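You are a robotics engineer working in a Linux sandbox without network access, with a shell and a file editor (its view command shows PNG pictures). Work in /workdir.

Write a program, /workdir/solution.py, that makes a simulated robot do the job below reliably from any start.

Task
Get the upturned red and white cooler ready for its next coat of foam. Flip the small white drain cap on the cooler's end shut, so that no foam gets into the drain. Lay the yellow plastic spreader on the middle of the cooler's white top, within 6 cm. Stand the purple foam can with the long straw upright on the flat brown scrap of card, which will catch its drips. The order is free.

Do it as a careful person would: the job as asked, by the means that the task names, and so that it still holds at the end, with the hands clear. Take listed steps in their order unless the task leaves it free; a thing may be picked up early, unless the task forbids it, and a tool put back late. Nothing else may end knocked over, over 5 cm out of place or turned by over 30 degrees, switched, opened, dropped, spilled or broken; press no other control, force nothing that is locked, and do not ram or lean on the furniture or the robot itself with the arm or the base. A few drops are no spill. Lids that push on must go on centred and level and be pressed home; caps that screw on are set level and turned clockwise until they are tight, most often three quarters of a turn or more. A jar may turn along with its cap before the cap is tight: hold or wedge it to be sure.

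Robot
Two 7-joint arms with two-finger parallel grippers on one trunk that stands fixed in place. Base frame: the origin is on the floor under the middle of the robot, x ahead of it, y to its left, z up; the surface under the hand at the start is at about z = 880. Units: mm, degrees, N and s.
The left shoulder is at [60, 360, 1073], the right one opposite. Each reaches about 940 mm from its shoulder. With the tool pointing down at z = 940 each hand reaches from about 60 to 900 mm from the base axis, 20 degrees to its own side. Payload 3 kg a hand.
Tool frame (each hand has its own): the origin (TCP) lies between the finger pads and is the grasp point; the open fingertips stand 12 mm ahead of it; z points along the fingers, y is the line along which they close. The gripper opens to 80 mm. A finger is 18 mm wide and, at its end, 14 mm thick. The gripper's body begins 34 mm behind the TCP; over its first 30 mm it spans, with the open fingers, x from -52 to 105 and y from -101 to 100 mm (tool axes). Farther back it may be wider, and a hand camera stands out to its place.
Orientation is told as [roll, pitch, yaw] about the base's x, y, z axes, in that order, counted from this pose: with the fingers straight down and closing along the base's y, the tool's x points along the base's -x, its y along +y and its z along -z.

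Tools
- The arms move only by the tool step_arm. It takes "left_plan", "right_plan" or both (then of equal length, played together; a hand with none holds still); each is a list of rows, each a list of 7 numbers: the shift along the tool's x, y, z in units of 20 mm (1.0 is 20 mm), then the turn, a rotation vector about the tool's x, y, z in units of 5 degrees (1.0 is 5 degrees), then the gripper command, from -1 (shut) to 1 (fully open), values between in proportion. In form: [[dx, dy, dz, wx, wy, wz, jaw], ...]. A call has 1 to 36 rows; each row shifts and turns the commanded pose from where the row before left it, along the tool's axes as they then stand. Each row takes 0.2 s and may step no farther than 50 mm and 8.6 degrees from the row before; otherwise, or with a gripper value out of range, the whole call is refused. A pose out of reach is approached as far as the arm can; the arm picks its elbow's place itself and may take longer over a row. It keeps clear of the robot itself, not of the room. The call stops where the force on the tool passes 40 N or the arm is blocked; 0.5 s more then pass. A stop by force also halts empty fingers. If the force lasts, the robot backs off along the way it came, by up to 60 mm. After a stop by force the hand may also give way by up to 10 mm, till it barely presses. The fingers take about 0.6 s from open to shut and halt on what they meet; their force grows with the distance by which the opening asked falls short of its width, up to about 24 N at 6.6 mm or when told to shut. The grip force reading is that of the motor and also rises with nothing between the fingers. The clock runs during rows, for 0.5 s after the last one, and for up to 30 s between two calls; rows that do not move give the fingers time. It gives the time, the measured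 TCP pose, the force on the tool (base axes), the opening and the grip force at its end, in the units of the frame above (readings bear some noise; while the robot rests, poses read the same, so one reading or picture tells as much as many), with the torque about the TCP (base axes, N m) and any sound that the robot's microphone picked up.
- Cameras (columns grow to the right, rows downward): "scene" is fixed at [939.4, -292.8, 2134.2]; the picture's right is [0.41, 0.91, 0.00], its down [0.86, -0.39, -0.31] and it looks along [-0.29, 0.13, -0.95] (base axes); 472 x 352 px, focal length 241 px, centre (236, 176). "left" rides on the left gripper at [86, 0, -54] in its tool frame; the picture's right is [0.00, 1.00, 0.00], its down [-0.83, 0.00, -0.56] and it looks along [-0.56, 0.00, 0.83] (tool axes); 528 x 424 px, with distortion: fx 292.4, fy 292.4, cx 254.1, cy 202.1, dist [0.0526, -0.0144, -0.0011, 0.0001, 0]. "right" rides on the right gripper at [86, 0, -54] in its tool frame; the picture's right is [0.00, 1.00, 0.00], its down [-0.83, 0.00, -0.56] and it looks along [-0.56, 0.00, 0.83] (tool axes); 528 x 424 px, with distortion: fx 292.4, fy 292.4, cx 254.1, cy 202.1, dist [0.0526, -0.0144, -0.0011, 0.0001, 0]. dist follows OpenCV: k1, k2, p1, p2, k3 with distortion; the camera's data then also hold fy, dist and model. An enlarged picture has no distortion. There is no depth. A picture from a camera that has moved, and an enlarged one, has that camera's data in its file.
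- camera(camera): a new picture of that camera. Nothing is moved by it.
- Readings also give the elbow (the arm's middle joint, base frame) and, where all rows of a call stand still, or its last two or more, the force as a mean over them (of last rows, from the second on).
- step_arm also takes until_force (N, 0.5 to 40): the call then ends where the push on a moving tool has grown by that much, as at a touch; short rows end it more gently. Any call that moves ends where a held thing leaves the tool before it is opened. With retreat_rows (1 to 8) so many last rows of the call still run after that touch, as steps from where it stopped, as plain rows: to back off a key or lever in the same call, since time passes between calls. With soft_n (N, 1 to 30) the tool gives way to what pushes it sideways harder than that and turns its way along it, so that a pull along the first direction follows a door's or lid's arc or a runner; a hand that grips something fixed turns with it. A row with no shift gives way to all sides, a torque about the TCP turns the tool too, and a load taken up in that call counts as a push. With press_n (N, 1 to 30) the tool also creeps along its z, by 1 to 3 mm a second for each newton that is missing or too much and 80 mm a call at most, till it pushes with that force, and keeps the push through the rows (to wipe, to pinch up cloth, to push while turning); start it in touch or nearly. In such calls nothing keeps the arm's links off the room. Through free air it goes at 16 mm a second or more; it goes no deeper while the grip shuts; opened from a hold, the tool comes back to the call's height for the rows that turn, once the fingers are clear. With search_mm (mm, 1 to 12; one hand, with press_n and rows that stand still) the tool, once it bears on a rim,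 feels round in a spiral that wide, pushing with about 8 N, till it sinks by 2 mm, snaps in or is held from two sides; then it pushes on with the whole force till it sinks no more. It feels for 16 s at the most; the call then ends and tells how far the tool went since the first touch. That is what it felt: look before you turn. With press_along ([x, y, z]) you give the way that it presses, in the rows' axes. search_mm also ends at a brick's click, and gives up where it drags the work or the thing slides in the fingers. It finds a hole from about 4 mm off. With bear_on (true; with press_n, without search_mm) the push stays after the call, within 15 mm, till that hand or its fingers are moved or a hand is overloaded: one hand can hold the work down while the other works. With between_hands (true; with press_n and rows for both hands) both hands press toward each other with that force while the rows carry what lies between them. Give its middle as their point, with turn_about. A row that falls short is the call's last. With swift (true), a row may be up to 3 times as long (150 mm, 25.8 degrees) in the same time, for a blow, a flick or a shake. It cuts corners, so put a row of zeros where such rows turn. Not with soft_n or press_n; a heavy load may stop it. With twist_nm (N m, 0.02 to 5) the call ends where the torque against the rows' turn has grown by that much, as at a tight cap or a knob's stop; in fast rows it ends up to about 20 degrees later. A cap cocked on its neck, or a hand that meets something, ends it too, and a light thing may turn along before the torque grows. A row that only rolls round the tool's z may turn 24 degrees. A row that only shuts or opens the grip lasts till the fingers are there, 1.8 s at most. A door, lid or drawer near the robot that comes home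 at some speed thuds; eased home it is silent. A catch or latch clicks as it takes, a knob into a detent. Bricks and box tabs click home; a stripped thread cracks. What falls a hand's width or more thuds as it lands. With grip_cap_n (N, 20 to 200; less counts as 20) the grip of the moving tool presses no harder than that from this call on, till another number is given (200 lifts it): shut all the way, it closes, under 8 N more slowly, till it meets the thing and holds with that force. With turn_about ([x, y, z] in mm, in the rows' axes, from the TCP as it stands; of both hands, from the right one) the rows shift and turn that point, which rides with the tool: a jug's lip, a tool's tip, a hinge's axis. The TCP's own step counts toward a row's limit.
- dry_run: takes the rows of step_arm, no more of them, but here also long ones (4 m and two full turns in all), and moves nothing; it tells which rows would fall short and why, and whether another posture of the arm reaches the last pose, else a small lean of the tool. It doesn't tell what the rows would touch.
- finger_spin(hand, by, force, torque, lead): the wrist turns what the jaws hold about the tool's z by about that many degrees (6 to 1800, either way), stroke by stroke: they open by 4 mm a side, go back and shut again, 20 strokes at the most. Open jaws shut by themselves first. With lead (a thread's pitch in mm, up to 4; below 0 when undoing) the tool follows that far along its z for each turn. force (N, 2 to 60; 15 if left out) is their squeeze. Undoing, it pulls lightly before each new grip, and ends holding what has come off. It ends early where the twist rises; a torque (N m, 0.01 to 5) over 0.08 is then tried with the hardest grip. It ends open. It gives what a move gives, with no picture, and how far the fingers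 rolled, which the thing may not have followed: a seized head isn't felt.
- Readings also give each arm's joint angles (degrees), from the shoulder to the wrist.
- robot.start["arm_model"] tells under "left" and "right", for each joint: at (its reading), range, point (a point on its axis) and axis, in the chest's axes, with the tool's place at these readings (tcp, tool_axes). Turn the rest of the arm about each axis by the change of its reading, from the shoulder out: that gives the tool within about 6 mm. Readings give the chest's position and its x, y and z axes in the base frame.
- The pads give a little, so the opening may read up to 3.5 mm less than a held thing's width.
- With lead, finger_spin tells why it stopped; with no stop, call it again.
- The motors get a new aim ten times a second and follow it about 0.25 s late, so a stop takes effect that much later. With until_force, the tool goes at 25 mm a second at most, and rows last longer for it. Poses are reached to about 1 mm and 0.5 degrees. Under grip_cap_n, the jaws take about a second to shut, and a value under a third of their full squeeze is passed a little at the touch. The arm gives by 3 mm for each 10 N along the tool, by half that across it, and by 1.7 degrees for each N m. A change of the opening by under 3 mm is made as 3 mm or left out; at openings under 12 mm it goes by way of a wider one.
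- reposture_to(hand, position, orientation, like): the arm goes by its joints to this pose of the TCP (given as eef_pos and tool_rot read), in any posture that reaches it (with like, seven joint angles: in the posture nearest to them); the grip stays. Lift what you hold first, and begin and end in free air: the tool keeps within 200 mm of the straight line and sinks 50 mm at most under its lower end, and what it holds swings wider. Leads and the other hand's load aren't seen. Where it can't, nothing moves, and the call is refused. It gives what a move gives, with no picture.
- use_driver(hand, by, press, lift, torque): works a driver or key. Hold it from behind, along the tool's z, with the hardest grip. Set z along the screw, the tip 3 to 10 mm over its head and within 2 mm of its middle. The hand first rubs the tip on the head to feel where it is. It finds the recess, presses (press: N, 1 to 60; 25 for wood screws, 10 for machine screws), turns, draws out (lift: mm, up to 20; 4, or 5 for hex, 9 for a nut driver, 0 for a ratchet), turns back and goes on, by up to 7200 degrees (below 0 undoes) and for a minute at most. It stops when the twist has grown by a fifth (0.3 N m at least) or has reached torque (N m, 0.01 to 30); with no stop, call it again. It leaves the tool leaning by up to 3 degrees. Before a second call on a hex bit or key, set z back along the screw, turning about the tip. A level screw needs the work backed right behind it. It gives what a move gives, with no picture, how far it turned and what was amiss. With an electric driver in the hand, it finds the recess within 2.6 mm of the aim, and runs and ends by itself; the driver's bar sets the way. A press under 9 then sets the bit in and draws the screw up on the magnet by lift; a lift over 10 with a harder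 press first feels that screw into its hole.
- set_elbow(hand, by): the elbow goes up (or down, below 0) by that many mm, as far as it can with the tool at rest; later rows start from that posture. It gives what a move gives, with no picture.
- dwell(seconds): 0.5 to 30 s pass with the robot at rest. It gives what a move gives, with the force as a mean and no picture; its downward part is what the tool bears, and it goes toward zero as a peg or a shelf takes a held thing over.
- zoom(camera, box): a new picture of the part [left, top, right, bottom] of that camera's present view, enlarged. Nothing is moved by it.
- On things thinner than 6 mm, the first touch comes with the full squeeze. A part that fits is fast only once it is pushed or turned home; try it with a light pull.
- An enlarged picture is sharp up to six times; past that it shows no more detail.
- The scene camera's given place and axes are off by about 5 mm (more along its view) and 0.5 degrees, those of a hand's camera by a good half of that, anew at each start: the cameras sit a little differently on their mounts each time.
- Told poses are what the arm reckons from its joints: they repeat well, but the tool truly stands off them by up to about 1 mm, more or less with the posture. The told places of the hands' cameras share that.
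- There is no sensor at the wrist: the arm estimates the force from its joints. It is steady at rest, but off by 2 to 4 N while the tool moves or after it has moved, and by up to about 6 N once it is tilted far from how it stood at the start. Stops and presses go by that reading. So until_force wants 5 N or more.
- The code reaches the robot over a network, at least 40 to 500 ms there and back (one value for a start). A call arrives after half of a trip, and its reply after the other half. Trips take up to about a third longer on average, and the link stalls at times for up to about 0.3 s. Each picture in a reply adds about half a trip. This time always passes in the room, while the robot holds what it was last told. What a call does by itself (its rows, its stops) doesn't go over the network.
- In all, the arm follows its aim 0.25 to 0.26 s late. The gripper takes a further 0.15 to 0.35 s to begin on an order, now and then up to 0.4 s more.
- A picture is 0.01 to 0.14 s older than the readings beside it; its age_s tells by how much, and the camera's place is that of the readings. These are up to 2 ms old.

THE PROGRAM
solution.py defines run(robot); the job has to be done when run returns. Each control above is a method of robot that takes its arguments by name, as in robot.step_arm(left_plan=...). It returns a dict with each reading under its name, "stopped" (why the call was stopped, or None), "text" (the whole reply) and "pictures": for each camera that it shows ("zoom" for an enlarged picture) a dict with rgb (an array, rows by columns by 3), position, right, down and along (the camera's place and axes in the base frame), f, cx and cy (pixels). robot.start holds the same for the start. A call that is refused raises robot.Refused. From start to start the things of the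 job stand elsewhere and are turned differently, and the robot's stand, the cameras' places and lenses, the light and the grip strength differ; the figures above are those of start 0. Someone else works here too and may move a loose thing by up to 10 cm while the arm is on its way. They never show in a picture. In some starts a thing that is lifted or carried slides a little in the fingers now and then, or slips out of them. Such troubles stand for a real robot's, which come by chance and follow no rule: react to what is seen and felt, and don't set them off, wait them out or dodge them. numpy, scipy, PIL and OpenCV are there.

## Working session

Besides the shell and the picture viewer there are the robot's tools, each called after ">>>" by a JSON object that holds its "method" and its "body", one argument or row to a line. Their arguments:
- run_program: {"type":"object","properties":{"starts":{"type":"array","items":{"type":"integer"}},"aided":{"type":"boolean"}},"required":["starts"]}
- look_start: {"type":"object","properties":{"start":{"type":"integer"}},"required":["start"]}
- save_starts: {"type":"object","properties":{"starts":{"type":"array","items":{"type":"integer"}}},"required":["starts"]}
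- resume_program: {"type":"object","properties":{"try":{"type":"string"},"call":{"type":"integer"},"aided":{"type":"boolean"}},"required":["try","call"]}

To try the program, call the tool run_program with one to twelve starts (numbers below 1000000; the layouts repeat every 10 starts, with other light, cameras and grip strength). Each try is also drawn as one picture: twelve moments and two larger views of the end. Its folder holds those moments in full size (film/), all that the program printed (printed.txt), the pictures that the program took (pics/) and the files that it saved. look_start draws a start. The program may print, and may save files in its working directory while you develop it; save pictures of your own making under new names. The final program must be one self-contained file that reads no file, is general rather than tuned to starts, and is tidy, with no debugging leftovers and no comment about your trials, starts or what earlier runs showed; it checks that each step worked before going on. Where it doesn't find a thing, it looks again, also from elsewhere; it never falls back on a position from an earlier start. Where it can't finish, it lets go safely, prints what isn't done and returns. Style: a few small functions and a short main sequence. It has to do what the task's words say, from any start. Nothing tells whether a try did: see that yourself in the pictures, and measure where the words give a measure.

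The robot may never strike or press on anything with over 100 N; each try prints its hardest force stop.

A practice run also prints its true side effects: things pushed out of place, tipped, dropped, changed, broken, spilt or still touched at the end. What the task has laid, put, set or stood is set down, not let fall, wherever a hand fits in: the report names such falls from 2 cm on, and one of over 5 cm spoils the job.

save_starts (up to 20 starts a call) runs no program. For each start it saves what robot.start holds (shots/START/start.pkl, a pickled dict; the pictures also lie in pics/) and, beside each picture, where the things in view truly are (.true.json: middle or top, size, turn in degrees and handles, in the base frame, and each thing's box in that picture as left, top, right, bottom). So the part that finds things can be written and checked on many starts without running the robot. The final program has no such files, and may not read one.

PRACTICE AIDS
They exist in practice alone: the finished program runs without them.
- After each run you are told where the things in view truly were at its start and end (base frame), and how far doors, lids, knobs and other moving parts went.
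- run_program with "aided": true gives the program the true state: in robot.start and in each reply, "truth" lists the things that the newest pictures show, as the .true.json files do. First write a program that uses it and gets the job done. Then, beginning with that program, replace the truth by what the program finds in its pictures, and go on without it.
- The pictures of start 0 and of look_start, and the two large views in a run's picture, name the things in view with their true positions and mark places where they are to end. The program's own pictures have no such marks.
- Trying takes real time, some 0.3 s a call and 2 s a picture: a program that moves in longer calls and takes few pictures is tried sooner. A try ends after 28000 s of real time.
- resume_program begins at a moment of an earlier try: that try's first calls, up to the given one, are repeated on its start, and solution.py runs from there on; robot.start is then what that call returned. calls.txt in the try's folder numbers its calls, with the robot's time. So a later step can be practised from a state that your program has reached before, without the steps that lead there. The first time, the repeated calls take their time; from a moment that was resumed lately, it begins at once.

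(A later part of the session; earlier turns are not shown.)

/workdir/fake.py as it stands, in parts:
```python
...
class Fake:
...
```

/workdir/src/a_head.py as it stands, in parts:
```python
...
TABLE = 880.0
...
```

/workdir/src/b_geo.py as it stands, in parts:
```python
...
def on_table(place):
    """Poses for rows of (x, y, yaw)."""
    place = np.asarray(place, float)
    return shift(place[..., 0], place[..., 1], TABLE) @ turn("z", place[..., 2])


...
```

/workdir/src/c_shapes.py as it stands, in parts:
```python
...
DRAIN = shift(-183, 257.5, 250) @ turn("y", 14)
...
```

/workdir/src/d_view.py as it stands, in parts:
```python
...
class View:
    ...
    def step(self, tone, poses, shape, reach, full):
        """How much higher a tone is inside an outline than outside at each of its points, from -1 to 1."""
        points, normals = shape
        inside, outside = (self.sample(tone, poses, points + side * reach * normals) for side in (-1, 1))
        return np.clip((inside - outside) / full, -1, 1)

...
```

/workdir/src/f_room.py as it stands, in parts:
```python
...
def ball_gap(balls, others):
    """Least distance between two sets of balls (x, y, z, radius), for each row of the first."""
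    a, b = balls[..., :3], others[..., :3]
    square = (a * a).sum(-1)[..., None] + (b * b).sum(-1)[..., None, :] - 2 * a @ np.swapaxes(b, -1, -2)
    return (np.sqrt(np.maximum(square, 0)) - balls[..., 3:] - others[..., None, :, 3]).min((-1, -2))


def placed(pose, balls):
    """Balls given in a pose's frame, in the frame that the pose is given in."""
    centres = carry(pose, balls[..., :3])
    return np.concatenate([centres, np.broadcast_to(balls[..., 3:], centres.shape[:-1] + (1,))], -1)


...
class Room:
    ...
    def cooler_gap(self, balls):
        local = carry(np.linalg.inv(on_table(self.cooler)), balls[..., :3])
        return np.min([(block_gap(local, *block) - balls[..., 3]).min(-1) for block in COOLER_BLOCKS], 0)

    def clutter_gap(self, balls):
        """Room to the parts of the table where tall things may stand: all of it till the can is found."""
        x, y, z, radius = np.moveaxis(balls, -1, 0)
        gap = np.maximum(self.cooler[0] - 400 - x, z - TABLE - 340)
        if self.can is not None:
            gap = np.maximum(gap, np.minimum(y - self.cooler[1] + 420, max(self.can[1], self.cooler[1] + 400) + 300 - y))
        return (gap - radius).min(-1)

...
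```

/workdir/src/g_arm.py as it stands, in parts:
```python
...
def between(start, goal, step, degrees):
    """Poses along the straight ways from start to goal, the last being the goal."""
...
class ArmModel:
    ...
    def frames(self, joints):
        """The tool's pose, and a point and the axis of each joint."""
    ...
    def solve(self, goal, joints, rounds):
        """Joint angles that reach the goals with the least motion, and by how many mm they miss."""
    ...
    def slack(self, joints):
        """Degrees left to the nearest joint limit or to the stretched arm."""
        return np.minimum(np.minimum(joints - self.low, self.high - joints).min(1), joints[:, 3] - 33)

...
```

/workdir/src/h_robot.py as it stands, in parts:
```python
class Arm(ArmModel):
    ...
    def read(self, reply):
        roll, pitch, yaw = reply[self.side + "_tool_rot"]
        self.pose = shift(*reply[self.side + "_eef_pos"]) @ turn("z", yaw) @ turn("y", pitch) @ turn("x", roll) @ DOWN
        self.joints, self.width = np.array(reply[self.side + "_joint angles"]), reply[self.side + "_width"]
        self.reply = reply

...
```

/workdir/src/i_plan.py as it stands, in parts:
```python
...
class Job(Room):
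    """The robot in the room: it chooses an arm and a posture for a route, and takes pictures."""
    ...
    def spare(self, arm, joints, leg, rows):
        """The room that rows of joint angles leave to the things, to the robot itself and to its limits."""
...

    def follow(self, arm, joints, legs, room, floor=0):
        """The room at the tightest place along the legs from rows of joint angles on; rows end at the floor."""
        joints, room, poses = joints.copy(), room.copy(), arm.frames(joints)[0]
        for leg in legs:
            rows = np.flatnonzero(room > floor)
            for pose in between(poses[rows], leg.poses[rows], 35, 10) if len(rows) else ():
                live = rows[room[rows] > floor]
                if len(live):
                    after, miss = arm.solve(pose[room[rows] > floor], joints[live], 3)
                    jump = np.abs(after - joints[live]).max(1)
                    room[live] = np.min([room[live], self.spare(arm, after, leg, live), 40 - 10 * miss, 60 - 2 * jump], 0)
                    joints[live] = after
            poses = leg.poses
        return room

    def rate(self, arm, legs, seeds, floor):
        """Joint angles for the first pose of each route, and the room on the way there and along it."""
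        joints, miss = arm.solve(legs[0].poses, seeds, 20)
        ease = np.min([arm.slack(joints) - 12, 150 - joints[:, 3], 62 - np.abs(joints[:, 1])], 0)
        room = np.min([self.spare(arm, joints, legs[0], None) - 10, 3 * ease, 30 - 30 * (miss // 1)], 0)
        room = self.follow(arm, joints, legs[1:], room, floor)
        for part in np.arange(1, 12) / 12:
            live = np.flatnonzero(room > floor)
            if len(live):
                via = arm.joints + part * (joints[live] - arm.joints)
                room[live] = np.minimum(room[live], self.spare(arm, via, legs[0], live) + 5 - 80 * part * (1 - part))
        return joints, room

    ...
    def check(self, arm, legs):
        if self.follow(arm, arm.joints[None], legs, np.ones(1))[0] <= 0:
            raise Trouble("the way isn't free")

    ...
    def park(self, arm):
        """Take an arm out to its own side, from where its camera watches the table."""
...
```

>>> {"method": "run_program", "body": {
  "starts": [110,111,112],
  "aided": true
}}

```text
start 110: the program ran to its end; ended at 229 s after 106 calls; force stops 0; side effects: none; picture: runs/010_start110/film.png
truly, at the start (base frame, mm): drain cap middle [562.0, 84.0, 1132.0], turned to 132.0 degrees (shut 0.0, open 140.0); plastic spreader middle [521.0, -327.0, 884.0], turned 120.0 degrees; steel-belted cooler middle [819.0, -115.0, 1052.0], turned 106.0 degrees; expanding foam can middle [629.0, 290.0, 987.0], turned 8.0 degrees; scrap card middle [530.0, 237.0, 881.0], turned -81.0 degrees; straw tip middle [539.0, 278.0, 1218.0], slid to 0.0 (shut 0.0, open 8.0); foam trigger middle [611.0, 288.0, 1133.0], slid to -0.0 (shut 0.0, open 4.0)
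truly, at the end (base frame, mm): drain cap middle [576.0, 64.0, 1130.0], turned to -0.0 degrees (shut 0.0, open 140.0); plastic spreader middle [811.0, -113.0, 1198.0], turned -137.0 degrees; steel-belted cooler middle [819.0, -114.0, 1052.0], turned 106.0 degrees; expanding foam can middle [529.0, 233.0, 989.0], turned 2.0 degrees; scrap card middle [530.0, 237.0, 881.0], turned -81.0 degrees; straw tip middle [438.0, 230.0, 1221.0], slid to 0.0 (shut 0.0, open 8.0); lid middle [540.0, 670.0, 953.0], turned 90.0 degrees
truly, parts that move: drain cap turns from 0 (shut) to 140 (open) degrees: 132 at the start, -0 to 132 on the way, -0 at the end; straw tip slides from 0 (shut) to 8 (open) mm: 0 at the start, 0 to 0 on the way, 0 at the end; foam trigger slides from 0 (shut) to 4 (open) mm: -0 at the start, -0 to -0 on the way, -0 at the end; drain end carrying handle turns from 0 (shut) to 168 (open) degrees: -0 at the start, -0 to -0 on the way, -0 at the end; cooler lid turns from 0 (shut) to 100 (open) degrees: -0 at the start, -0 to -0 on the way, -0 at the end; cooler latch turns from 0 (shut) to 90 (open) degrees: -0 at the start, -0 to -0 on the way, -0 at the end
Trying to lay the spreader on the cooler: the way isn't free
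Trying to lay the spreader on the cooler: the way isn't free
All done.

start 111: the program ran to its end; ended at 250 s after 123 calls; force stops 0; side effects: none; picture: runs/010_start111/film.png
truly, at the start (base frame, mm): drain cap middle [462.0, 84.0, 1132.0], turned to 132.0 degrees (shut 0.0, open 140.0); plastic spreader middle [431.0, -86.0, 884.0], turned 96.0 degrees; steel-belted cooler middle [719.0, -115.0, 1052.0], turned 106.0 degrees; expanding foam can middle [415.0, 300.0, 987.0], turned -91.0 degrees; scrap card middle [516.0, 319.0, 881.0], turned 89.0 degrees; straw tip middle [417.0, 390.0, 1218.0], slid to 0.0 (shut 0.0, open 8.0); foam trigger middle [415.0, 318.0, 1133.0], slid to -0.0 (shut 0.0, open 4.0)
truly, at the end (base frame, mm): drain cap middle [477.0, 66.0, 1130.0], turned to -0.0 degrees (shut 0.0, open 140.0); plastic spreader middle [703.0, -116.0, 1198.0], turned 138.0 degrees; steel-belted cooler middle [720.0, -114.0, 1052.0], turned 106.0 degrees; expanding foam can middle [518.0, 317.0, 989.0], turned -101.0 degrees; scrap card middle [516.0, 319.0, 881.0], turned 89.0 degrees; straw tip middle [536.0, 405.0, 1221.0], slid to 0.0 (shut 0.0, open 8.0); foam trigger middle [522.0, 334.0, 1135.0], slid to -0.0 (shut 0.0, open 4.0); lid middle [440.0, 670.0, 953.0], turned 90.0 degrees
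truly, parts that move: drain cap turns from 0 (shut) to 140 (open) degrees: 132 at the start, -0 to 132 on the way, -0 at the end; straw tip slides from 0 (shut) to 8 (open) mm: 0 at the start, 0 to 0 on the way, 0 at the end; foam trigger slides from 0 (shut) to 4 (open) mm: -0 at the start, -0 to -0 on the way, -0 at the end; drain end carrying handle turns from 0 (shut) to 168 (open) degrees: -0 at the start, -0 to -0 on the way, -0 at the end; cooler lid turns from 0 (shut) to 100 (open) degrees: -0 at the start, -0 to -0 on the way, -0 at the end; cleaner spray bottle trigger turns from 0 (shut) to 20 (open) degrees: -0 at the start, -0 to -0 on the way, -0 at the end; cooler latch turns from 0 (shut) to 90 (open) degrees: -0 at the start, -0 to -0 on the way, -0 at the end
Trying to lay the spreader on the cooler: it is out of sight
All done.

start 112: the program ran to its end; ended at 162 s after 92 calls; force stops 0; side effects: none; picture: runs/010_start112/film.png
truly, at the start (base frame, mm): drain cap middle [612.0, 34.0, 1132.0], turned to 132.0 degrees (shut 0.0, open 140.0); plastic spreader middle [610.0, -262.0, 884.0], turned 158.0 degrees; steel-belted cooler middle [869.0, -165.0, 1052.0], turned 106.0 degrees; expanding foam can middle [576.0, 295.0, 987.0], turned 160.0 degrees; scrap card middle [609.0, 161.0, 881.0], turned -81.0 degrees; straw tip middle [661.0, 264.0, 1218.0], slid to 0.0 (shut 0.0, open 8.0)
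truly, at the end (base frame, mm): drain cap middle [628.0, 16.0, 1130.0], turned to -0.0 degrees (shut 0.0, open 140.0); plastic spreader middle [855.0, -166.0, 1198.0], turned -150.0 degrees; steel-belted cooler middle [870.0, -164.0, 1052.0], turned 106.0 degrees; expanding foam can middle [610.0, 160.0, 989.0], turned 146.0 degrees; scrap card middle [609.0, 161.0, 881.0], turned -81.0 degrees; lid middle [590.0, 620.0, 953.0], turned 90.0 degrees
truly, parts that move: drain cap turns from 0 (shut) to 140 (open) degrees: 132 at the start, -0 to 132 on the way, -0 at the end; straw tip slides from 0 (shut) to 8 (open) mm: 0 at the start, 0 to 0 on the way, 0 at the end; foam trigger slides from 0 (shut) to 4 (open) mm: -0 at the start, -0 to -0 on the way, -0 at the end; drain end carrying handle turns from 0 (shut) to 168 (open) degrees: -0 at the start, -0 to -0 on the way, -0 at the end; cooler lid turns from 0 (shut) to 100 (open) degrees: -0 at the start, -0 to -0 on the way, -0 at the end; plain end carrying handle turns from 0 (shut) to 168 (open) degrees: -0 at the start, -0 to -0 on the way, -0 at the end; cleaner spray bottle trigger turns from 0 (shut) to 20 (open) degrees: -0 at the start, -0 to -0 on the way, -0 at the end
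All done.
```

```bash
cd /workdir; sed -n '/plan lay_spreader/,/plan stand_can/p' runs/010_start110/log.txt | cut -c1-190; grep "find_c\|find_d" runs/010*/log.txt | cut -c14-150
```

```text
[ 33   72.7] plan lay_spreader right [[  -5.     5.    21.4   -0.3 -162.2   25.3]] [ -48.4  -35.1   43.7  116.     6.3   77.9 -126.2] room [20.9] 7.5s
[ 34   84.3] repo r [389.9, -398.6, 1281.2] F [-1.2, -0.3, -0.6] w 79.8 dq 1 
[ 35   86.5] repo r [445.8, -369.7, 1296.1] F [-1.1, 0.2, -1.6] w 79.8 dq 1 
[ 36   88.6] repo r [517.9, -333.5, 1273.3] F [0.3, 1.3, -2.2] w 79.8 dq 4 
[ 37   91.9] step r [518.6, -333.6, 1044.2] F [0.3, 1.0, -1.2] w 79.8 rows 10 
[ 38   91.9] find_spreader 1 [ 523.  -327.3  119.4] fit 0.97 err [ 2.  -0.3 -0.6] 0.2s
[ 38   91.9] TROUBLE the way isn't free
[ 39   94.9] step r [519.1, -334.5, 1270.7] F [0.6, 1.2, -4.3] w 79.8 rows 7 
[ 41   94.9] find_spreader 2 [ 620.6 -335.3  -77. ] fit 0.06 err [ 99.6  -8.3 163. ] 0.8s
[ 43   94.9] find_spreader 2 [ 525.  -327.2  119.5] fit 0.73 err [ 4.  -0.2 -0.5] 1.4s
[ 43   94.9] plan lay_spreader right [[  -1.6   -8.5   22.4   -0.5 -159.9   13.2]] [ -47.4  -32.    45.   114.3    3.7   76.4 -124.5] room [20.] 6.8s
[ 44  104.8] repo r [533.0, -324.3, 1273.4] F [-0.6, -0.4, -3.8] w 79.8 dq 4 
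[ 45  108.1] step r [533.7, -323.9, 1044.9] F [1.8, 0.7, -2.1] w 79.8 rows 10 
[ 46  108.1] find_spreader 1 [ 523.1 -327.3  119.4] fit 0.98 err [ 2.1 -0.3 -0.6] 0.1s
[ 46  108.1] TROUBLE the way isn't free
[ 47  111.2] step r [533.9, -324.9, 1269.9] F [0.5, 0.7, -4.6] w 79.8 rows 7 
[ 49  111.2] find_spreader 2 [ 618.  -334.4  -75.1] fit 0.06 err [ 97.   -7.4 164.9] 1.1s
[ 51  111.2] find_spreader 2 [ 524.5 -326.5  118.5] fit 0.74 err [ 3.5  0.5 -1.5] 1.6s
[ 51  111.2] plan lay_spreader right [[  -5.4    0.1   25.3   -0.1 -138.    15.9]] [ -47.8  -34.7   44.8  116.5    3.    74.7 -124.4] room [17.2] 5.9s
[ 52  120.6] repo r [526.7, -331.4, 1273.1] F [0.9, 0.7, -3.6] w 79.8 dq 5 
[ 53  123.9] step r [527.7, -330.3, 1044.9] F [0.0, 0.2, -2.8] w 79.8 rows 10 
[ 54  123.9] find_spreader 1 [ 522.9 -327.7  119.6] fit 0.93 err [ 1.9 -0.7 -0.4] 0.2s
[ 55  126.7] step r [525.7, -332.3, 924.9] F [0.1, 1.6, 0.1] w 79.8 rows 5 
[ 56  126.7] find_spreader 1 [ 522.2 -328.5  120.4] fit 0.77 err [ 1.2 -1.5  0.4] 0.1s
[ 57  130.8] step r [525.7, -333.0, 902.8] F [-0.9, 0.8, -0.7] w 79.8 rows 12 
[ 58  133.8] step r [525.9, -332.4, 894.9] F [-0.6, 0.5, -1.1] w 79.8 rows 17 stopped in row 10 (right hand): the force on the tool changed by as mu
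[ 59  136.1]    TRUTH plastic spreader [521.0, -327.0, 884.0] -> [527.0, -335.0, 884.0] 119.0 0 None
[ 59  136.1] step r [526.1, -332.8, 895.1] F [-0.1, 0.9, -2.8] w 24.8 rows 4 
[ 60  139.8]    TRUTH plastic spreader [527.0, -335.0, 884.0] -> [524.0, -336.0, 1232.0] 120.0 0 None
[ 60  139.8] step r [523.0, -334.1, 1243.7] F [-0.4, 1.3, -3.1] w 24.8 rows 14 
[ 61  145.0]    TRUTH plastic spreader [524.0, -336.0, 1232.0] -> [812.0, -113.0, 1224.0] -138.0 4 None
[ 61  145.0] step r [810.0, -115.0, 1237.8] F [-0.7, -1.0, 0.8] w 24.3 rows 21 
[ 62  148.3]    TRUTH plastic spreader [812.0, -113.0, 1224.0] -> [812.0, -113.0, 1202.0] -138.0 3 None
[ 62  148.3] step r [809.8, -114.9, 1216.0] F [-1.5, 0.0, 3.8] w 24.3 rows 12 
[ 63  151.0]    TRUTH plastic spreader [812.0, -113.0, 1202.0] -> [812.0, -113.0, 1199.0] -138.0 2 None
[ 63  151.0] step r [809.8, -114.7, 1212.5] F [-2.2, -0.1, 3.1] w 24.3 rows 16 stopped in row 9 (right hand): the force on the tool changed by as muc
[ 64  153.1] step r [809.4, -115.2, 1212.7] F [-2.3, -0.6, 2.2] w 24.3 rows 12 stopped in row 6 (right hand): the force on the tool changed by as muc
[ 65  155.7] step r [810.4, -115.0, 1212.5] F [-1.5, -0.4, 1.1] w 79.6 rows 4 
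[ 66  157.2] step r [781.7, -141.0, 1293.3] F [-1.9, 0.9, 0.7] w 79.6 rows 3 
[ 68  157.2] find_spreader 2 [ 810.5 -112.9 -137.1] fit 1.00 err [-0.5  0.1 -0.1] 0.6s
[ 68  157.2] plan Job.look_at right [[ 22.5  44.3 492.8 121.6]] [ -71.7   19.3  127.8  127.2 -119.2   10.6 -114. ] room [30.] 0.9s
[ 69  162.0] repo r [698.9, -31.0, 1369.0] F [-2.9, 0.5, -1.1] w 79.6 dq 2 
[ 70  164.5] repo r [365.2, 140.4, 1203.3] F [-3.3, 0.5, 3.8] w 79.6 dq 3 
[ 72  164.5] find_can 2 [628.1 289.3] fit 0.61 err [-0.9 -0.7] 0.3s
[ 72  164.5] find_straw 2 -173.0 fit 1.64 err [-1.] 0.0s
[ 74  164.5] find_card 2 [529.2 235.3 -80.1] fit 0.57 err [-0.8 -1.7  0.9] 2.2s
[ 74  164.5] plan stand_can right [[ 26.9 123.5  -6. ]] [  -3.    25.2   72.3   90.7  -80.1   46.8 -108.7] room [8.3] 2.9s
t110/log.txt:[  0    0.0] find_cooler 3 [ 818.3 -121.1   15.7] fit 0.21 err [-1.7 -2.1 -0.3] 1.0s
t110/log.txt:[  0    0.0] find_cooler 2 [ 822.5 -120.4   16.2] fit 0.20 err [ 2.5 -1.4  0.2] 0.1s
t110/log.txt:[  5    8.9] find_can 2 [630.5 287.7] fit 0.66 err [ 1.5 -2.3] 0.2s
t110/log.txt:[ 10   19.1] find_drain [ 573.4   77.  1131.3] 132 fit 0.64 err (array([ 0.1, -0.1,  1.4]), np.float64(0.0))
t110/log.txt:[ 23   61.3] find_drain [ 574.5   76.8 1131.1] 0 fit 0.62 err (array([-0.1, -1.3,  1.1]), np.float64(0.0))
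t110/log.txt:[ 72  164.5] find_can 2 [628.1 289.3] fit 0.61 err [-0.9 -0.7] 0.3s
t110/log.txt:[ 74  164.5] find_card 2 [529.2 235.3 -80.1] fit 0.57 err [-0.8 -1.7  0.9] 2.2s
t110/log.txt:[ 78  175.8] find_can 2 [630.  288.7] fit 0.56 err [ 1.  -1.3] 0.3s
t110/log.txt:[ 81  180.7] find_can 1 [630.  291.6] fit 0.63 err [1.  1.6] 0.3s
t110/log.txt:[ 84  184.0] find_can 1 [629.7 290.9] fit 0.59 err [0.7 0.9] 0.1s
t110/log.txt:[ 97  214.9] find_can 2 [531.6 235. ] fit 0.59 err [2.6 2. ] 0.3s
t110/log.txt:[ 99  214.9] find_card 2 [405.  277.1  88.7] fit 0.19 err [-125.    40.1  -10.3] 1.9s
t110/log.txt:[ 99  214.9] find_card 2 [533.4 235.3 -79.5] fit 0.18 err [ 3.4 -1.7  1.5] 0.1s
t111/log.txt:[  0    0.0] find_cooler 3 [ 721.4 -121.4   15.8] fit 0.18 err [ 1.4 -2.4 -0.2] 0.6s
t111/log.txt:[  0    0.0] find_cooler 2 [ 721.4 -118.6   16. ] fit 0.21 err [ 1.4  0.4 -0. ] 0.1s
t111/log.txt:[  5    7.8] find_can 2 [417.  298.2] fit 0.70 err [ 2.  -1.8] 0.3s
t111/log.txt:[ 10   15.7] find_drain [ 474.3   75.9 1130.2] 128 fit 0.58 err (array([ 0.9, -1.4,  0.5]), np.float64(-4.0))
t111/log.txt:[ 23   54.3] find_drain [ 475.1   77.7 1128.9] 0 fit 0.57 err (array([-0. , -1.3, -1.1]), np.float64(0.0))
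t111/log.txt:[ 89  202.1] find_can 2 [417.6 299.8] fit 0.68 err [ 2.6 -0.2] 0.5s
t111/log.txt:[ 91  202.1] find_card 2 [521.3 316.9  89.4] fit 0.59 err [ 5.3 -2.1  0.4] 1.4s
t111/log.txt:[ 95  210.5] find_can 2 [417.5 299.7] fit 0.61 err [ 2.5 -0.3] 0.3s
t111/log.txt:[ 98  214.4] find_can 1 [418.4 301.7] fit 0.64 err [3.4 1.7] 0.1s
t111/log.txt:[101  216.2] find_can 1 [416.4 301.1] fit 0.65 err [1.4 1.1] 0.2s
t111/log.txt:[114  241.8] find_can 2 [520.8 317.3] fit 0.65 err [2.8 0.3] 0.6s
t111/log.txt:[116  241.8] find_card 2 [521.4 316.   89.5] fit 0.30 err [ 5.4 -3.   0.5] 1.4s
t111/log.txt:[116  241.8] find_card 2 [521.5 315.8 -90.2] fit 0.30 err [ 5.5 -3.2  0.8] 0.1s
t112/log.txt:[  0    0.0] find_cooler 3 [ 868.2 -168.2   16.4] fit 0.18 err [-1.8  0.8  0.4] 0.8s
t112/log.txt:[  0    0.0] find_cooler 2 [ 867.7 -170.9   16. ] fit 0.22 err [-2.3 -1.9  0. ] 0.1s
t112/log.txt:[  5    8.4] find_can 2 [574.1 293.3] fit 0.67 err [-1.9 -1.7] 0.3s
t112/log.txt:[ 10   17.9] find_drain [ 624.    27.5 1130.1] 128 fit 0.63 err (array([1.1, 0.2, 0.4]), np.float64(-4.0))
t112/log.txt:[ 24   57.8] find_drain [ 625.7   29.5 1130.6] 0 fit 0.61 err (array([0.7, 0.3, 0.8]), np.float64(0.0))
t112/log.txt:[ 58  114.8] find_can 2 [574.1 297.1] fit 0.65 err [-1.9  2.1] 0.7s
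t112/log.txt:[ 60  114.8] find_card 2 [609.9 160.3 -80.9] fit 0.53 err [ 0.9 -0.7  0.1] 1.8s
t112/log.txt:[ 64  122.8] find_can 2 [574.9 296.7] fit 0.56 err [-1.1  1.7] 0.3s
t112/log.txt:[ 67  126.7] find_can 1 [574.1 294.6] fit 0.64 err [-1.9 -0.4] 0.3s
t112/log.txt:[ 70  128.5] find_can 1 [576.  295.4] fit 0.69 err [-0.   0.4] 0.1s
t112/log.txt:[ 83  154.5] find_can 2 [611.7 161.5] fit 0.53 err [1.7 1.5] 0.4s
t112/log.txt:[ 85  154.5] find_card 2 [607.3 162.2 -81.1] fit 0.29 err [-1.7  1.2 -0.1] 1.4s
t112/log.txt:[ 85  154.5] find_card 2 [607.3 162.2 -81.1] fit 0.29 err [-1.7  1.2 -0.1] 0.1s
```

View /workdir/runs/010_start111/film.png

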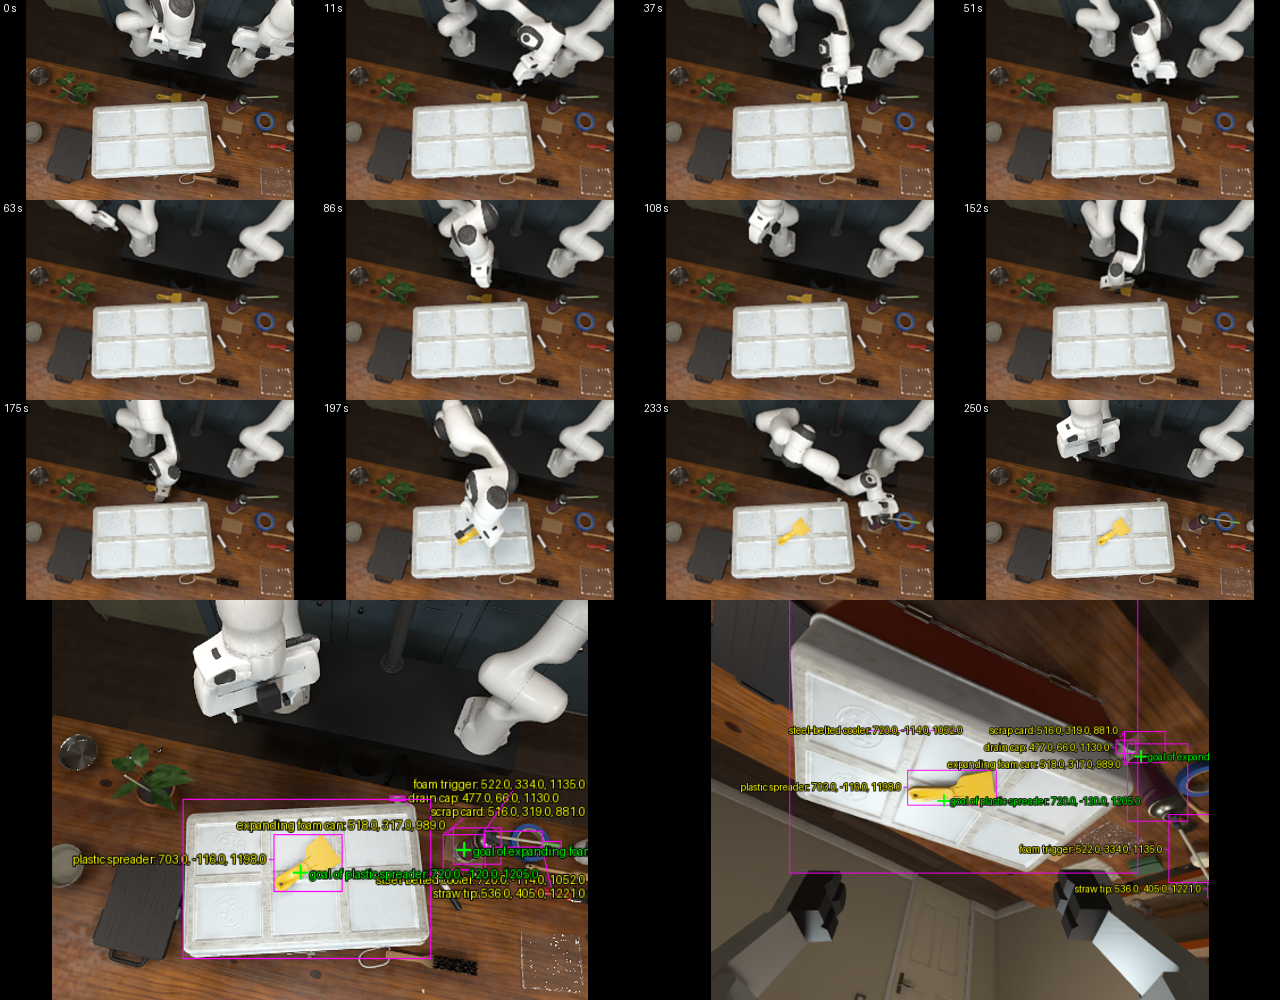

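```bash
cd /workdir && grep -v "repo r" runs/010_start111/log.txt | sed -n '/^\[ 2[3-9]/,$p' | grep -v "find_c\|find_straw" | cut -c1-170 | awk 'NR<=48 || /\[1(1[6-9]|2)/'; sed -n 34,38p runs/010_start110/calls.txt | cut -c1-300
```

```text
[ 23   54.3] find_drain [ 475.1   77.7 1128.9] 0 fit 0.57 err (array([-0. , -1.3, -1.1]), np.float64(0.0))
[ 25   54.3] find_spreader 2 [ 521.4 -325.5  -64.7] fit 0.05 err [  90.4 -239.5 -160.7] 0.5s
[ 27   54.3] find_spreader 2 [427.8 -90.8  94.5] fit 0.40 err [-3.2 -4.8 -1.5] 1.2s
[ 27   54.3] plan Job.look_at right [[ 37.7  48.6 504.4  65.6]] [-18.7 -49.9 -17.5 134.6  22.1 113.3  -6.1] room [30.] 0.9s
[ 31   63.1] find_spreader 2 [ 521.8 -326.3  -64.2] fit 0.04 err [  90.8 -240.3 -160.2] 0.7s
[ 33   63.1] find_spreader 2 [424.4 -91.9  97.3] fit 0.66 err [-6.6 -5.9  1.3] 1.1s
[ 33   63.1] plan lay_spreader right [[ -7.3  14.  -18.6  -0.7  42.    7.1]] [ 59.  -29.2 -22.5 119.1   5.2  78.6 -59.6] room [7.6] 8.2s
[ 36   78.7] step r [410.9, -100.6, 1044.1] F [-1.3, 0.8, 0.8] w 79.8 rows 10 
[ 37   78.7] find_spreader 1 [430.9 -88.7  96. ] fit 0.61 err [-0.1 -2.7  0. ] 0.2s
[ 38   80.0] step r [418.2, -97.6, 1044.3] F [0.4, 0.4, -0.7] w 79.8 rows 1 
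[ 39   80.0] find_spreader 1 [430.1 -88.8  95.4] fit 0.60 err [-0.9 -2.8 -0.6] 0.2s
[ 40   82.1]    TRUTH plastic spreader [431.0, -86.0, 884.0] -> [450.0, -142.0, 884.0] 96.0 0 None
[ 40   82.1] step r [416.6, -97.4, 924.9] F [0.1, 1.7, 1.6] w 79.8 rows 5 
[ 41   82.1] find_spreader 1 [ 450.1 -145.3   96.9] fit 0.39 err [ 0.1 -3.3  0.9] 0.2s
[ 43   82.1] find_spreader 2 [ 450.2 -145.2   97.3] fit 0.40 err [ 0.2 -3.2  1.3] 0.4s
[ 43   82.1] TROUBLE it is out of sight
[ 44   85.6] step r [416.0, -98.1, 1269.7] F [-0.7, 1.2, 0.8] w 79.8 rows 10 
[ 46   85.6] find_spreader 2 [ 526.6 -333.6  -66.7] fit 0.05 err [  76.6 -191.6 -162.7] 0.8s
[ 48   85.6] find_spreader 2 [ 452.8 -152.4   97.2] fit 0.26 err [  2.8 -10.4   1.2] 1.5s
[ 48   85.6] plan Job.look_at right [[ 16.3  47.5 477.  -72.3]] [ 49.6 -50.8  28.  139.4 -21.3  97.  -10.5] room [30.] 0.9s
[ 51   90.8] find_spreader 2 [ 522.1 -327.5  -64.5] fit 0.05 err [  72.1 -185.5 -160.5] 0.9s
[ 53   90.8] find_spreader 2 [ 449.8 -142.6   97.6] fit 0.79 err [-0.2 -0.6  1.6] 1.4s
[ 53   90.8] plan lay_spreader right NONE room None 5.8s
[ 53   90.8] plan lay_spreader right NONE room None 9.9s
[ 53   90.8] plan Job.park right [[ 64.6  41.8 652.5   2.2]] [ 20.5 -45.9 -41.2  99.1 -16.1 115.6 -81.8] room [30.] 1.1s
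[ 55  109.3] plan lay_spreader left NONE room None 2.4s
[ 55  109.3] plan lay_spreader left NONE room None 3.9s
[ 55  109.3] plan lay_spreader right NONE room None 13.2s
[ 55  109.3] TROUBLE neither arm has room for it
[ 55  109.3] plan draw_out_spreader right [[-11.8   3.7   0.4]] [-45.5 -37.8  49.4 106.6  28.   99.4 -17.8] room [30.] 4.2s
[ 58  138.5] step r [450.7, -154.4, 1280.0] F [1.2, -0.2, 0.8] w 0.0 rows 4 
[ 59  141.9] step r [451.4, -154.4, 930.9] F [-0.1, 1.0, 2.4] w 0.0 rows 14 
[ 60  145.0] step r [451.4, -154.4, 906.5] F [0.5, 1.8, 1.4] w 0.0 rows 12 
[ 61  147.6] step r [451.4, -154.5, 899.0] F [1.6, 0.6, 1.9] w 0.0 rows 15 stopped in row 10 (right hand): the force on the tool changed by as mu
[ 62  151.6]    TRUTH plastic spreader [450.0, -142.0, 884.0] -> [389.0, -159.0, 884.0] 96.0 0 None
[ 62  151.6] step r [389.6, -171.8, 899.0] F [3.5, 1.9, 6.3] w 0.0 rows 17 
[ 63  154.6] step r [389.5, -171.3, 1267.7] F [0.5, 1.9, 0.7] w 0.0 rows 11 
[ 64  156.8] step r [389.7, -171.4, 1267.7] F [0.6, 1.9, 0.5] w 80.2 rows 4 
[ 66  156.8] find_spreader 2 [ 529.8 -339.8  -62.8] fit 0.04 err [ 140.8 -180.8 -158.8] 0.5s
[ 68  156.8] find_spreader 2 [ 388.5 -161.7   96.5] fit 0.80 err [-0.5 -2.7  0.5] 1.3s
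[ 68  156.8] plan lay_spreader right [[ -6.3   1.   17.9  -0.  138.4  17.3]] [  4.2 -28.8  25.4 114.5  -4.9  98.  -70.8] room [24.2] 4.6s
[ 71  169.2] step r [387.6, -167.1, 1044.3] F [2.0, 0.8, 2.1] w 80.2 rows 10 
[ 72  169.2] find_spreader 1 [ 389.4 -161.7   96.1] fit 0.99 err [ 0.4 -2.7  0.1] 0.1s
[ 73  171.2] step r [388.6, -168.6, 924.4] F [2.3, -0.5, 1.5] w 80.2 rows 5 
[ 74  171.2] find_spreader 1 [ 389.  -163.7   96.5] fit 0.93 err [ 0.  -4.7  0.5] 0.1s
[ 75  174.5] step r [389.2, -168.6, 900.9] F [1.7, 0.4, 1.1] w 80.2 rows 12 
[ 76  177.3] step r [389.5, -168.3, 894.0] F [1.4, 0.7, 3.1] w 80.2 rows 15 stopped in row 11 (right hand): the force on the tool changed by as mu
[ 77  179.8] step r [389.2, -168.6, 894.1] F [1.8, 0.8, 0.5] w 26.6 rows 4 
[118  241.8] find_spreader 2 [ 715.  -130.1  136.2] fit 0.18 err [ 12.  -14.1  -1.8] 0.8s
[120  241.8] find_spreader 2 [ 429.7  520.4 -179.1] fit 0.02 err [-273.3  636.4   42.9] 0.9s
[120  241.8] plan Job.look_at right [[ 29.4  45.2 482.9 -10.4]] [-36.9  -9.7  44.5  61.4   5.8 113.1 -26.6] room [30.] 1.0s
[123  249.9] find_spreader 2 [ 702.8 -120.   139.5] fit 0.72 err [-0.2 -4.   1.5] 0.5s
[123  249.9] real 225
34 84.3 s reposture_to
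35 86.5 s reposture_to
36 88.6 s reposture_to
37 91.9 s step_arm
38 92.3 s camera
```

```bash
cd /workdir && cat > t28.py <<'E'
from fake import *
def terms(self,arm,joints,leg,rows):
    balls, other = arm.balls(joints, leg.width), self.other(arm)
    balls[:, -6:, 2] += 30 * leg.lands
    robot = np.r_[other.balls(other.joints[None], 80)[0], other.column]
    heights = balls[..., 2] - balls[..., 3] - TABLE
    g=dict(cooler=self.cooler_gap(balls) - 5, avoid=ball_gap(balls, leg.avoid) - 5, clutter=self.clutter_gap(balls[:, 4:]),
                arm_h=heights[:, 4:12].min(1) - 65, hand_h=heights[:, 12:].min(1) - 8, slack=2 * (arm.slack(joints) - 3),
                robot=ball_gap(balls, robot) - 25, column=ball_gap(balls[:, 10:], arm.column) - 10, self=ball_gap(balls[:, 10:], balls[:, :3]) - 10)
    if leg.load is not None:
        load = placed(arm.frames(joints)[0], leg.load[rows])
        g.update(lc=self.cooler_gap(load), la=ball_gap(load, np.r_[leg.avoid, robot]), lb=ball_gap(load, balls[:, :12]))
    return g
def explain(job,arm,q,legs):
    q=q[None].copy(); poses=arm.frames(q)[0]
    for i,leg in enumerate(legs):
        worst=(99,)
        for pose in between(poses,leg.poses,35,10):
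            a,miss=arm.solve(pose,q,3); g=terms(job,arm,a,leg,np.array([0])); g['miss']=40-10*miss; g['jump']=60-2*np.abs(a-q).max(1); q=a
            k=min(g,key=lambda k:g[k][0]); worst=min(worst,(round(float(g[k][0]),1),k))
        poses=leg.poses; print('  leg',i,worst,q[0])
class Got(Exception): pass
def route_of(job,do):
    def begin(route,ideal,spread): raise Got(route,ideal,spread)
    job.begin=begin
    try: do(job)
    except Got as g: del job.begin; return g.args
def setup(n,**P):
    f=Fake(n); job=Job(f); job.cooler=f.cooler; job.drain=on_table(f.cooler)@DRAIN; job.cap_angle=0
    for k,v in {**f.P,**P}.items(): setattr(job,k,np.array(v,float))
    job.park(job.arms[1]); return f,job
if __name__=='__main__':
    f,job=setup(0,spreader=(523,-327.3,119.4),cooler=(822.5,-120.4,16.2))
    route,_,_=route_of(job,lay_spreader); arm=job.arms[0]
    legs=route(np.array([[-5,5,21.4,-0.3,-162.2,25.3]])); q=np.array([-48.4,-35.1,43.7,116.,6.3,77.9,-126.2])
    explain(job,arm,q,legs)
    r=np.random.default_rng(0)
    for k in range(3):
        q2=arm.solve(legs[0].poses,q[None]+r.normal(0,6,7),10)[0][0]; print(q2-q); explain(job,arm,q2,legs)
E
OMP_NUM_THREADS=1 python t28.py
```

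```text
  leg 0 (40.0, 'miss') [ -48.2  -34.6   43.5  116.     6.2   77.2 -127.5]
  leg 1 (39.8, 'miss') [ -50.2  -30.2   57.4  143.9    8.    44.5 -119.3]
  leg 2 (38.9, 'miss') [ -74.5  -19.1   84.5  149.8   -2.8   25.1 -106.1]
  leg 3 (20.9, 'hand_h') [ -88.3  -18.8   98.4  150.1   -5.1   20.4 -103. ]
  leg 4 (24.9, 'jump') [ -43.4  -33.3   41.7  120.9    4.    72.9 -124.6]
  leg 5 (27.1, 'slack') [  -9.2   44.3   56.8   49.5  -41.2   79.2 -166.8]
  leg 6 (23.9, 'cooler') [ -13.6   43.    57.7   58.1  -40.9   73.7 -164.8]
  leg 7 (29.3, 'slack') [ -12.2   38.8   59.3   50.7  -38.7   83.4 -167. ]
[ 2.5  1.7 -1.5  0.  -1.7 -0.9  0. ]
  leg 0 (40.0, 'miss') [ -45.9  -33.4   42.2  116.     4.6   77.  -126.2]
  leg 1 (39.8, 'miss') [ -48.1  -28.6   55.4  144.     5.3   44.3 -117.4]
  leg 2 (37.1, 'jump') [ -73.7  -16.5   82.8  149.7   -8.8   25.3 -101.8]
  leg 3 (20.9, 'hand_h') [-89.9 -16.   98.8 149.9 -12.4  20.8 -97.8]
  leg 4 (17.5, 'jump') [ -40.6  -32.    39.9  120.9    2.    72.8 -123. ]
  leg 5 (27.4, 'slack') [  -8.4   43.3   54.1   49.7  -38.9   78.5 -167.3]
  leg 6 (23.9, 'cooler') [ -12.6   41.9   55.    58.3  -38.5   72.9 -165.5]
  leg 7 (29.7, 'slack') [ -11.3   37.8   56.5   50.8  -36.4   82.8 -167.6]
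[ 3.4  2.1 -2.   0.  -2.3 -0.9  0.5]
  leg 0 (40.0, 'miss') [ -45.   -33.    41.7  116.     4.    77.  -125.7]
  leg 1 (39.8, 'miss') [ -47.3  -28.1   54.6  144.     4.4   44.2 -116.7]
  leg 2 (36.4, 'jump') [ -73.2  -15.4   82.   149.6  -11.2   25.5 -100.1]
  leg 3 (20.9, 'hand_h') [-90.7 -14.8  99.2 149.7 -15.3  21.1 -95.7]
  leg 4 (13.4, 'jump') [ -39.8  -31.7   39.3  120.9    1.5   72.8 -122.5]
  leg 5 (27.5, 'slack') [  -8.1   43.1   53.3   49.8  -38.3   78.3 -167.5]
  leg 6 (23.9, 'cooler') [ -12.3   41.6   54.2   58.4  -37.9   72.7 -165.7]
  leg 7 (29.8, 'slack') [ -11.    37.6   55.7   50.9  -35.8   82.6 -167.8]
[-4.4 -2.1  2.3 -0.1  3.3 -0.3 -4.1]
  leg 0 (40.0, 'miss') [ -52.8  -37.2   46.   115.9    9.6   77.6 -130.3]
  leg 1 (39.8, 'miss') [ -54.4  -33.8   61.3  143.7   13.9   45.2 -123.7]
  leg 2 (39.3, 'miss') [ -75.6  -24.3   87.2  149.7    8.8   25.3 -114.4]
  leg 3 (20.9, 'hand_h') [ -86.3  -23.7   98.6  150.     8.    20.5 -112.5]
  leg 4 (32.6, 'jump') [ -49.3  -36.5   45.3  120.8    8.3   73.3 -128.1]
  leg 5 (26.3, 'slack') [ -10.8   46.3   62.2   49.2  -46.1   80.6 -165.6]
  leg 6 (23.9, 'cooler') [ -15.4   45.5   63.2   57.8  -45.8   75.3 -163.4]
  leg 7 (28.6, 'slack') [ -13.8   41.1   65.    50.3  -43.5   84.8 -165.8]
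```

```bash
cd /workdir && python - <<'E'
s=open('src/i_plan.py').read()
s=s.replace('''    def follow(self, arm, joints, legs, room, floor=0):
        """The room at the tightest place along the legs from rows of joint angles on; rows end at the floor."""
''','''    def follow(self, arm, joints, legs, room, floor, stride):
        """The room at the tightest place along the legs from rows of joint angles on.

        A row is given up once its room is down to the floor. No joint may move by over stride in a step.
        """
''')
s=s.replace('''                    jump = np.abs(after - joints[live]).max(1)
                    room[live] = np.min([room[live], self.spare(arm, after, leg, live), 40 - 10 * miss, 60 - 2 * jump], 0)
''','''                    ease = np.minimum(40 - 10 * miss, 3 * (stride - np.abs(after - joints[live]).max(1)))
                    room[live] = np.min([room[live], self.spare(arm, after, leg, live), ease], 0)
''')
s=s.replace("self.follow(arm, joints, legs[1:], room, floor)","self.follow(arm, joints, legs[1:], room, floor, 20)")
s=s.replace("self.follow(arm, arm.joints[None], legs, np.ones(1))","self.follow(arm, arm.joints[None], legs, np.ones(1), 0, 40)")
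open('src/i_plan.py','w').write(s)
E
cat > t29.py <<'E'
from t28 import *
f,job=setup(5,can=(348.3,399.1,53.3),card=(443.,222.9,28.3))
route,ideal,spread=route_of(job,stand_can)
for arm in job.arms:
    job.park(job.other(arm))
    r=np.random.default_rng(0); n=4000
    o=np.array(ideal)+np.array(spread)*r.uniform(-1,1,(n,3)); seeds=r.uniform(arm.low,arm.high,(n,7))*(0.5, 0.4, 0.5, 0.8, 0.7, 0.8, 0.7)
    q,room=job.rate(arm,route(o),seeds,-150)
    for i in np.argsort(-room)[:2]:
        print(arm.side,o[i],room[i]); explain(job,arm,q[i],route(o[i:i+1]))
E
OMP_NUM_THREADS=1 python t29.py
```

```text
right [ 46.1  90.3 -32.2] -26.885961427665492
  leg 0 (40.0, 'miss') [  80.1    7.    -6.6   97.5  -52.8   29.5 -115.8]
  leg 1 (-26.9, 'robot') [  88.5   23.8  -11.2  112.7 -137.6   51.9  -24.1]
  leg 2 (-13.5, 'robot') [  86.2   29.1  -11.7  104.3 -138.2   48.   -24.4]
  leg 3 (-6.2, 'robot') [  83.    36.2  -11.9   92.5 -138.    42.8  -25.6]
  leg 4 (12.8, 'robot') [  82.9   33.5  -12.2   92.2 -136.6   40.5  -28.3]
  leg 5 (-15.7, 'cooler') [  84.1   20.6  -17.4  114.7 -113.7   61.3  -37.4]
  leg 6 (-15.7, 'cooler') [  84.    23.7  -17.2  114.5 -114.2   62.2  -34.4]
  leg 7 (-12.6, 'cooler') [  90.5   16.8  -13.7  124.9 -109.1   70.9  -34.6]
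  leg 8 (30.6, 'robot') [ 88.3  -4.4 -14.9 106.8 -63.4  57.8 -93.9]
right [ 47.9 129.6 -30. ] -27.95504661214956
  leg 0 (40.0, 'miss') [  51.7    0.3   23.1  105.6  -55.6   28.4 -113.8]
  leg 1 (-28.0, 'robot') [  57.7   19.3   23.2  122.1 -143.1   60.4  -29.1]
  leg 2 (-21.5, 'robot') [  56.5   29.5   21.1  106.4 -146.5   54.5  -32.5]
  leg 3 (-0.5, 'avoid') [  56.2   36.7   20.2   94.7 -147.7   49.9  -35.2]
  leg 4 (20.7, 'robot') [  55.7   34.    20.6   94.4 -145.6   47.4  -37.3]
  leg 5 (-19.5, 'cooler') [  51.6   19.1   16.8  117.2 -124.1   66.3  -39.1]
  leg 6 (-19.5, 'cooler') [  52.1   22.2   16.6  117.2 -125.5   68.5  -36.7]
  leg 7 (-19.4, 'cooler') [  58.4   12.3   22.8  132.4 -114.9   77.8  -34.7]
  leg 8 (39.6, 'miss') [ 55.5 -11.1  17.4 114.2 -58.9  52.2 -96.1]
left [-52.2 133.4 -31.1] -6.0
  leg 0 (40.0, 'miss') [-41.8 -49.5 -22.4 138.4  41.6 105.5  79.4]
  leg 1 (11.5, 'clutter') [-29.7 -16.3 -51.6 160.4  47.2 101.3  30.4]
  leg 2 (-3.2, 'clutter') [-26.1 -25.3 -42.  169.9  58.2  90.4  33.5]
  leg 3 (-4.8, 'slack') [-21.  -28.2 -35.8 173.4  68.4  84.6  33.4]
  leg 4 (-6.0, 'slack') [-23.4 -36.5 -33.4 174.   67.6  83.7  41.2]
  leg 5 (-3.3, 'slack') [  5.9 -10.8 -18.  154.8  84.   90.2  35.6]
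  leg 6 (28.4, 'lc') [  6.2  -5.7 -18.3 154.5  84.5  91.2  31. ]
  leg 7 (34.9, 'slack') [ -4.4   0.3 -29.4 147.1  66.7 104.4  29.6]
  leg 8 (39.8, 'miss') [ -6.  -31.9 -17.4 128.2  49.1  97.4  76.9]
left [-50.9 103.7 -41.7] -9.57828612814157
  leg 0 (40.0, 'miss') [-81.  -48.1   3.3 138.7  55.3 123.2  66.9]
  leg 1 (-9.6, 'clutter') [-78.7 -14.3   1.8 163.8  56.3 108.4  24.7]
  leg 2 (1.2, 'clutter') [-73.7 -19.9   6.8 169.3  66.2 105.7  26.5]
  leg 3 (-4.2, 'slack') [-67.5 -24.4  12.4 173.1  77.6 102.9  28.6]
  leg 4 (-5.1, 'slack') [-67.4 -32.2  11.2 173.6  78.4 106.   35.5]
  leg 5 (-0.4, 'slack') [-47.9  -5.7  34.8 148.3  79.  101.8  34.8]
  leg 6 (28.4, 'lc') [-48.   -0.4  35.5 148.1  77.3  98.1  31.3]
  leg 7 (39.9, 'miss') [-55.1   6.   28.3 140.7  63.6 103.9  31.5]
  leg 8 (39.9, 'miss') [-56.6 -26.1  24.6 120.1  61.7 118.5  63.3]
```

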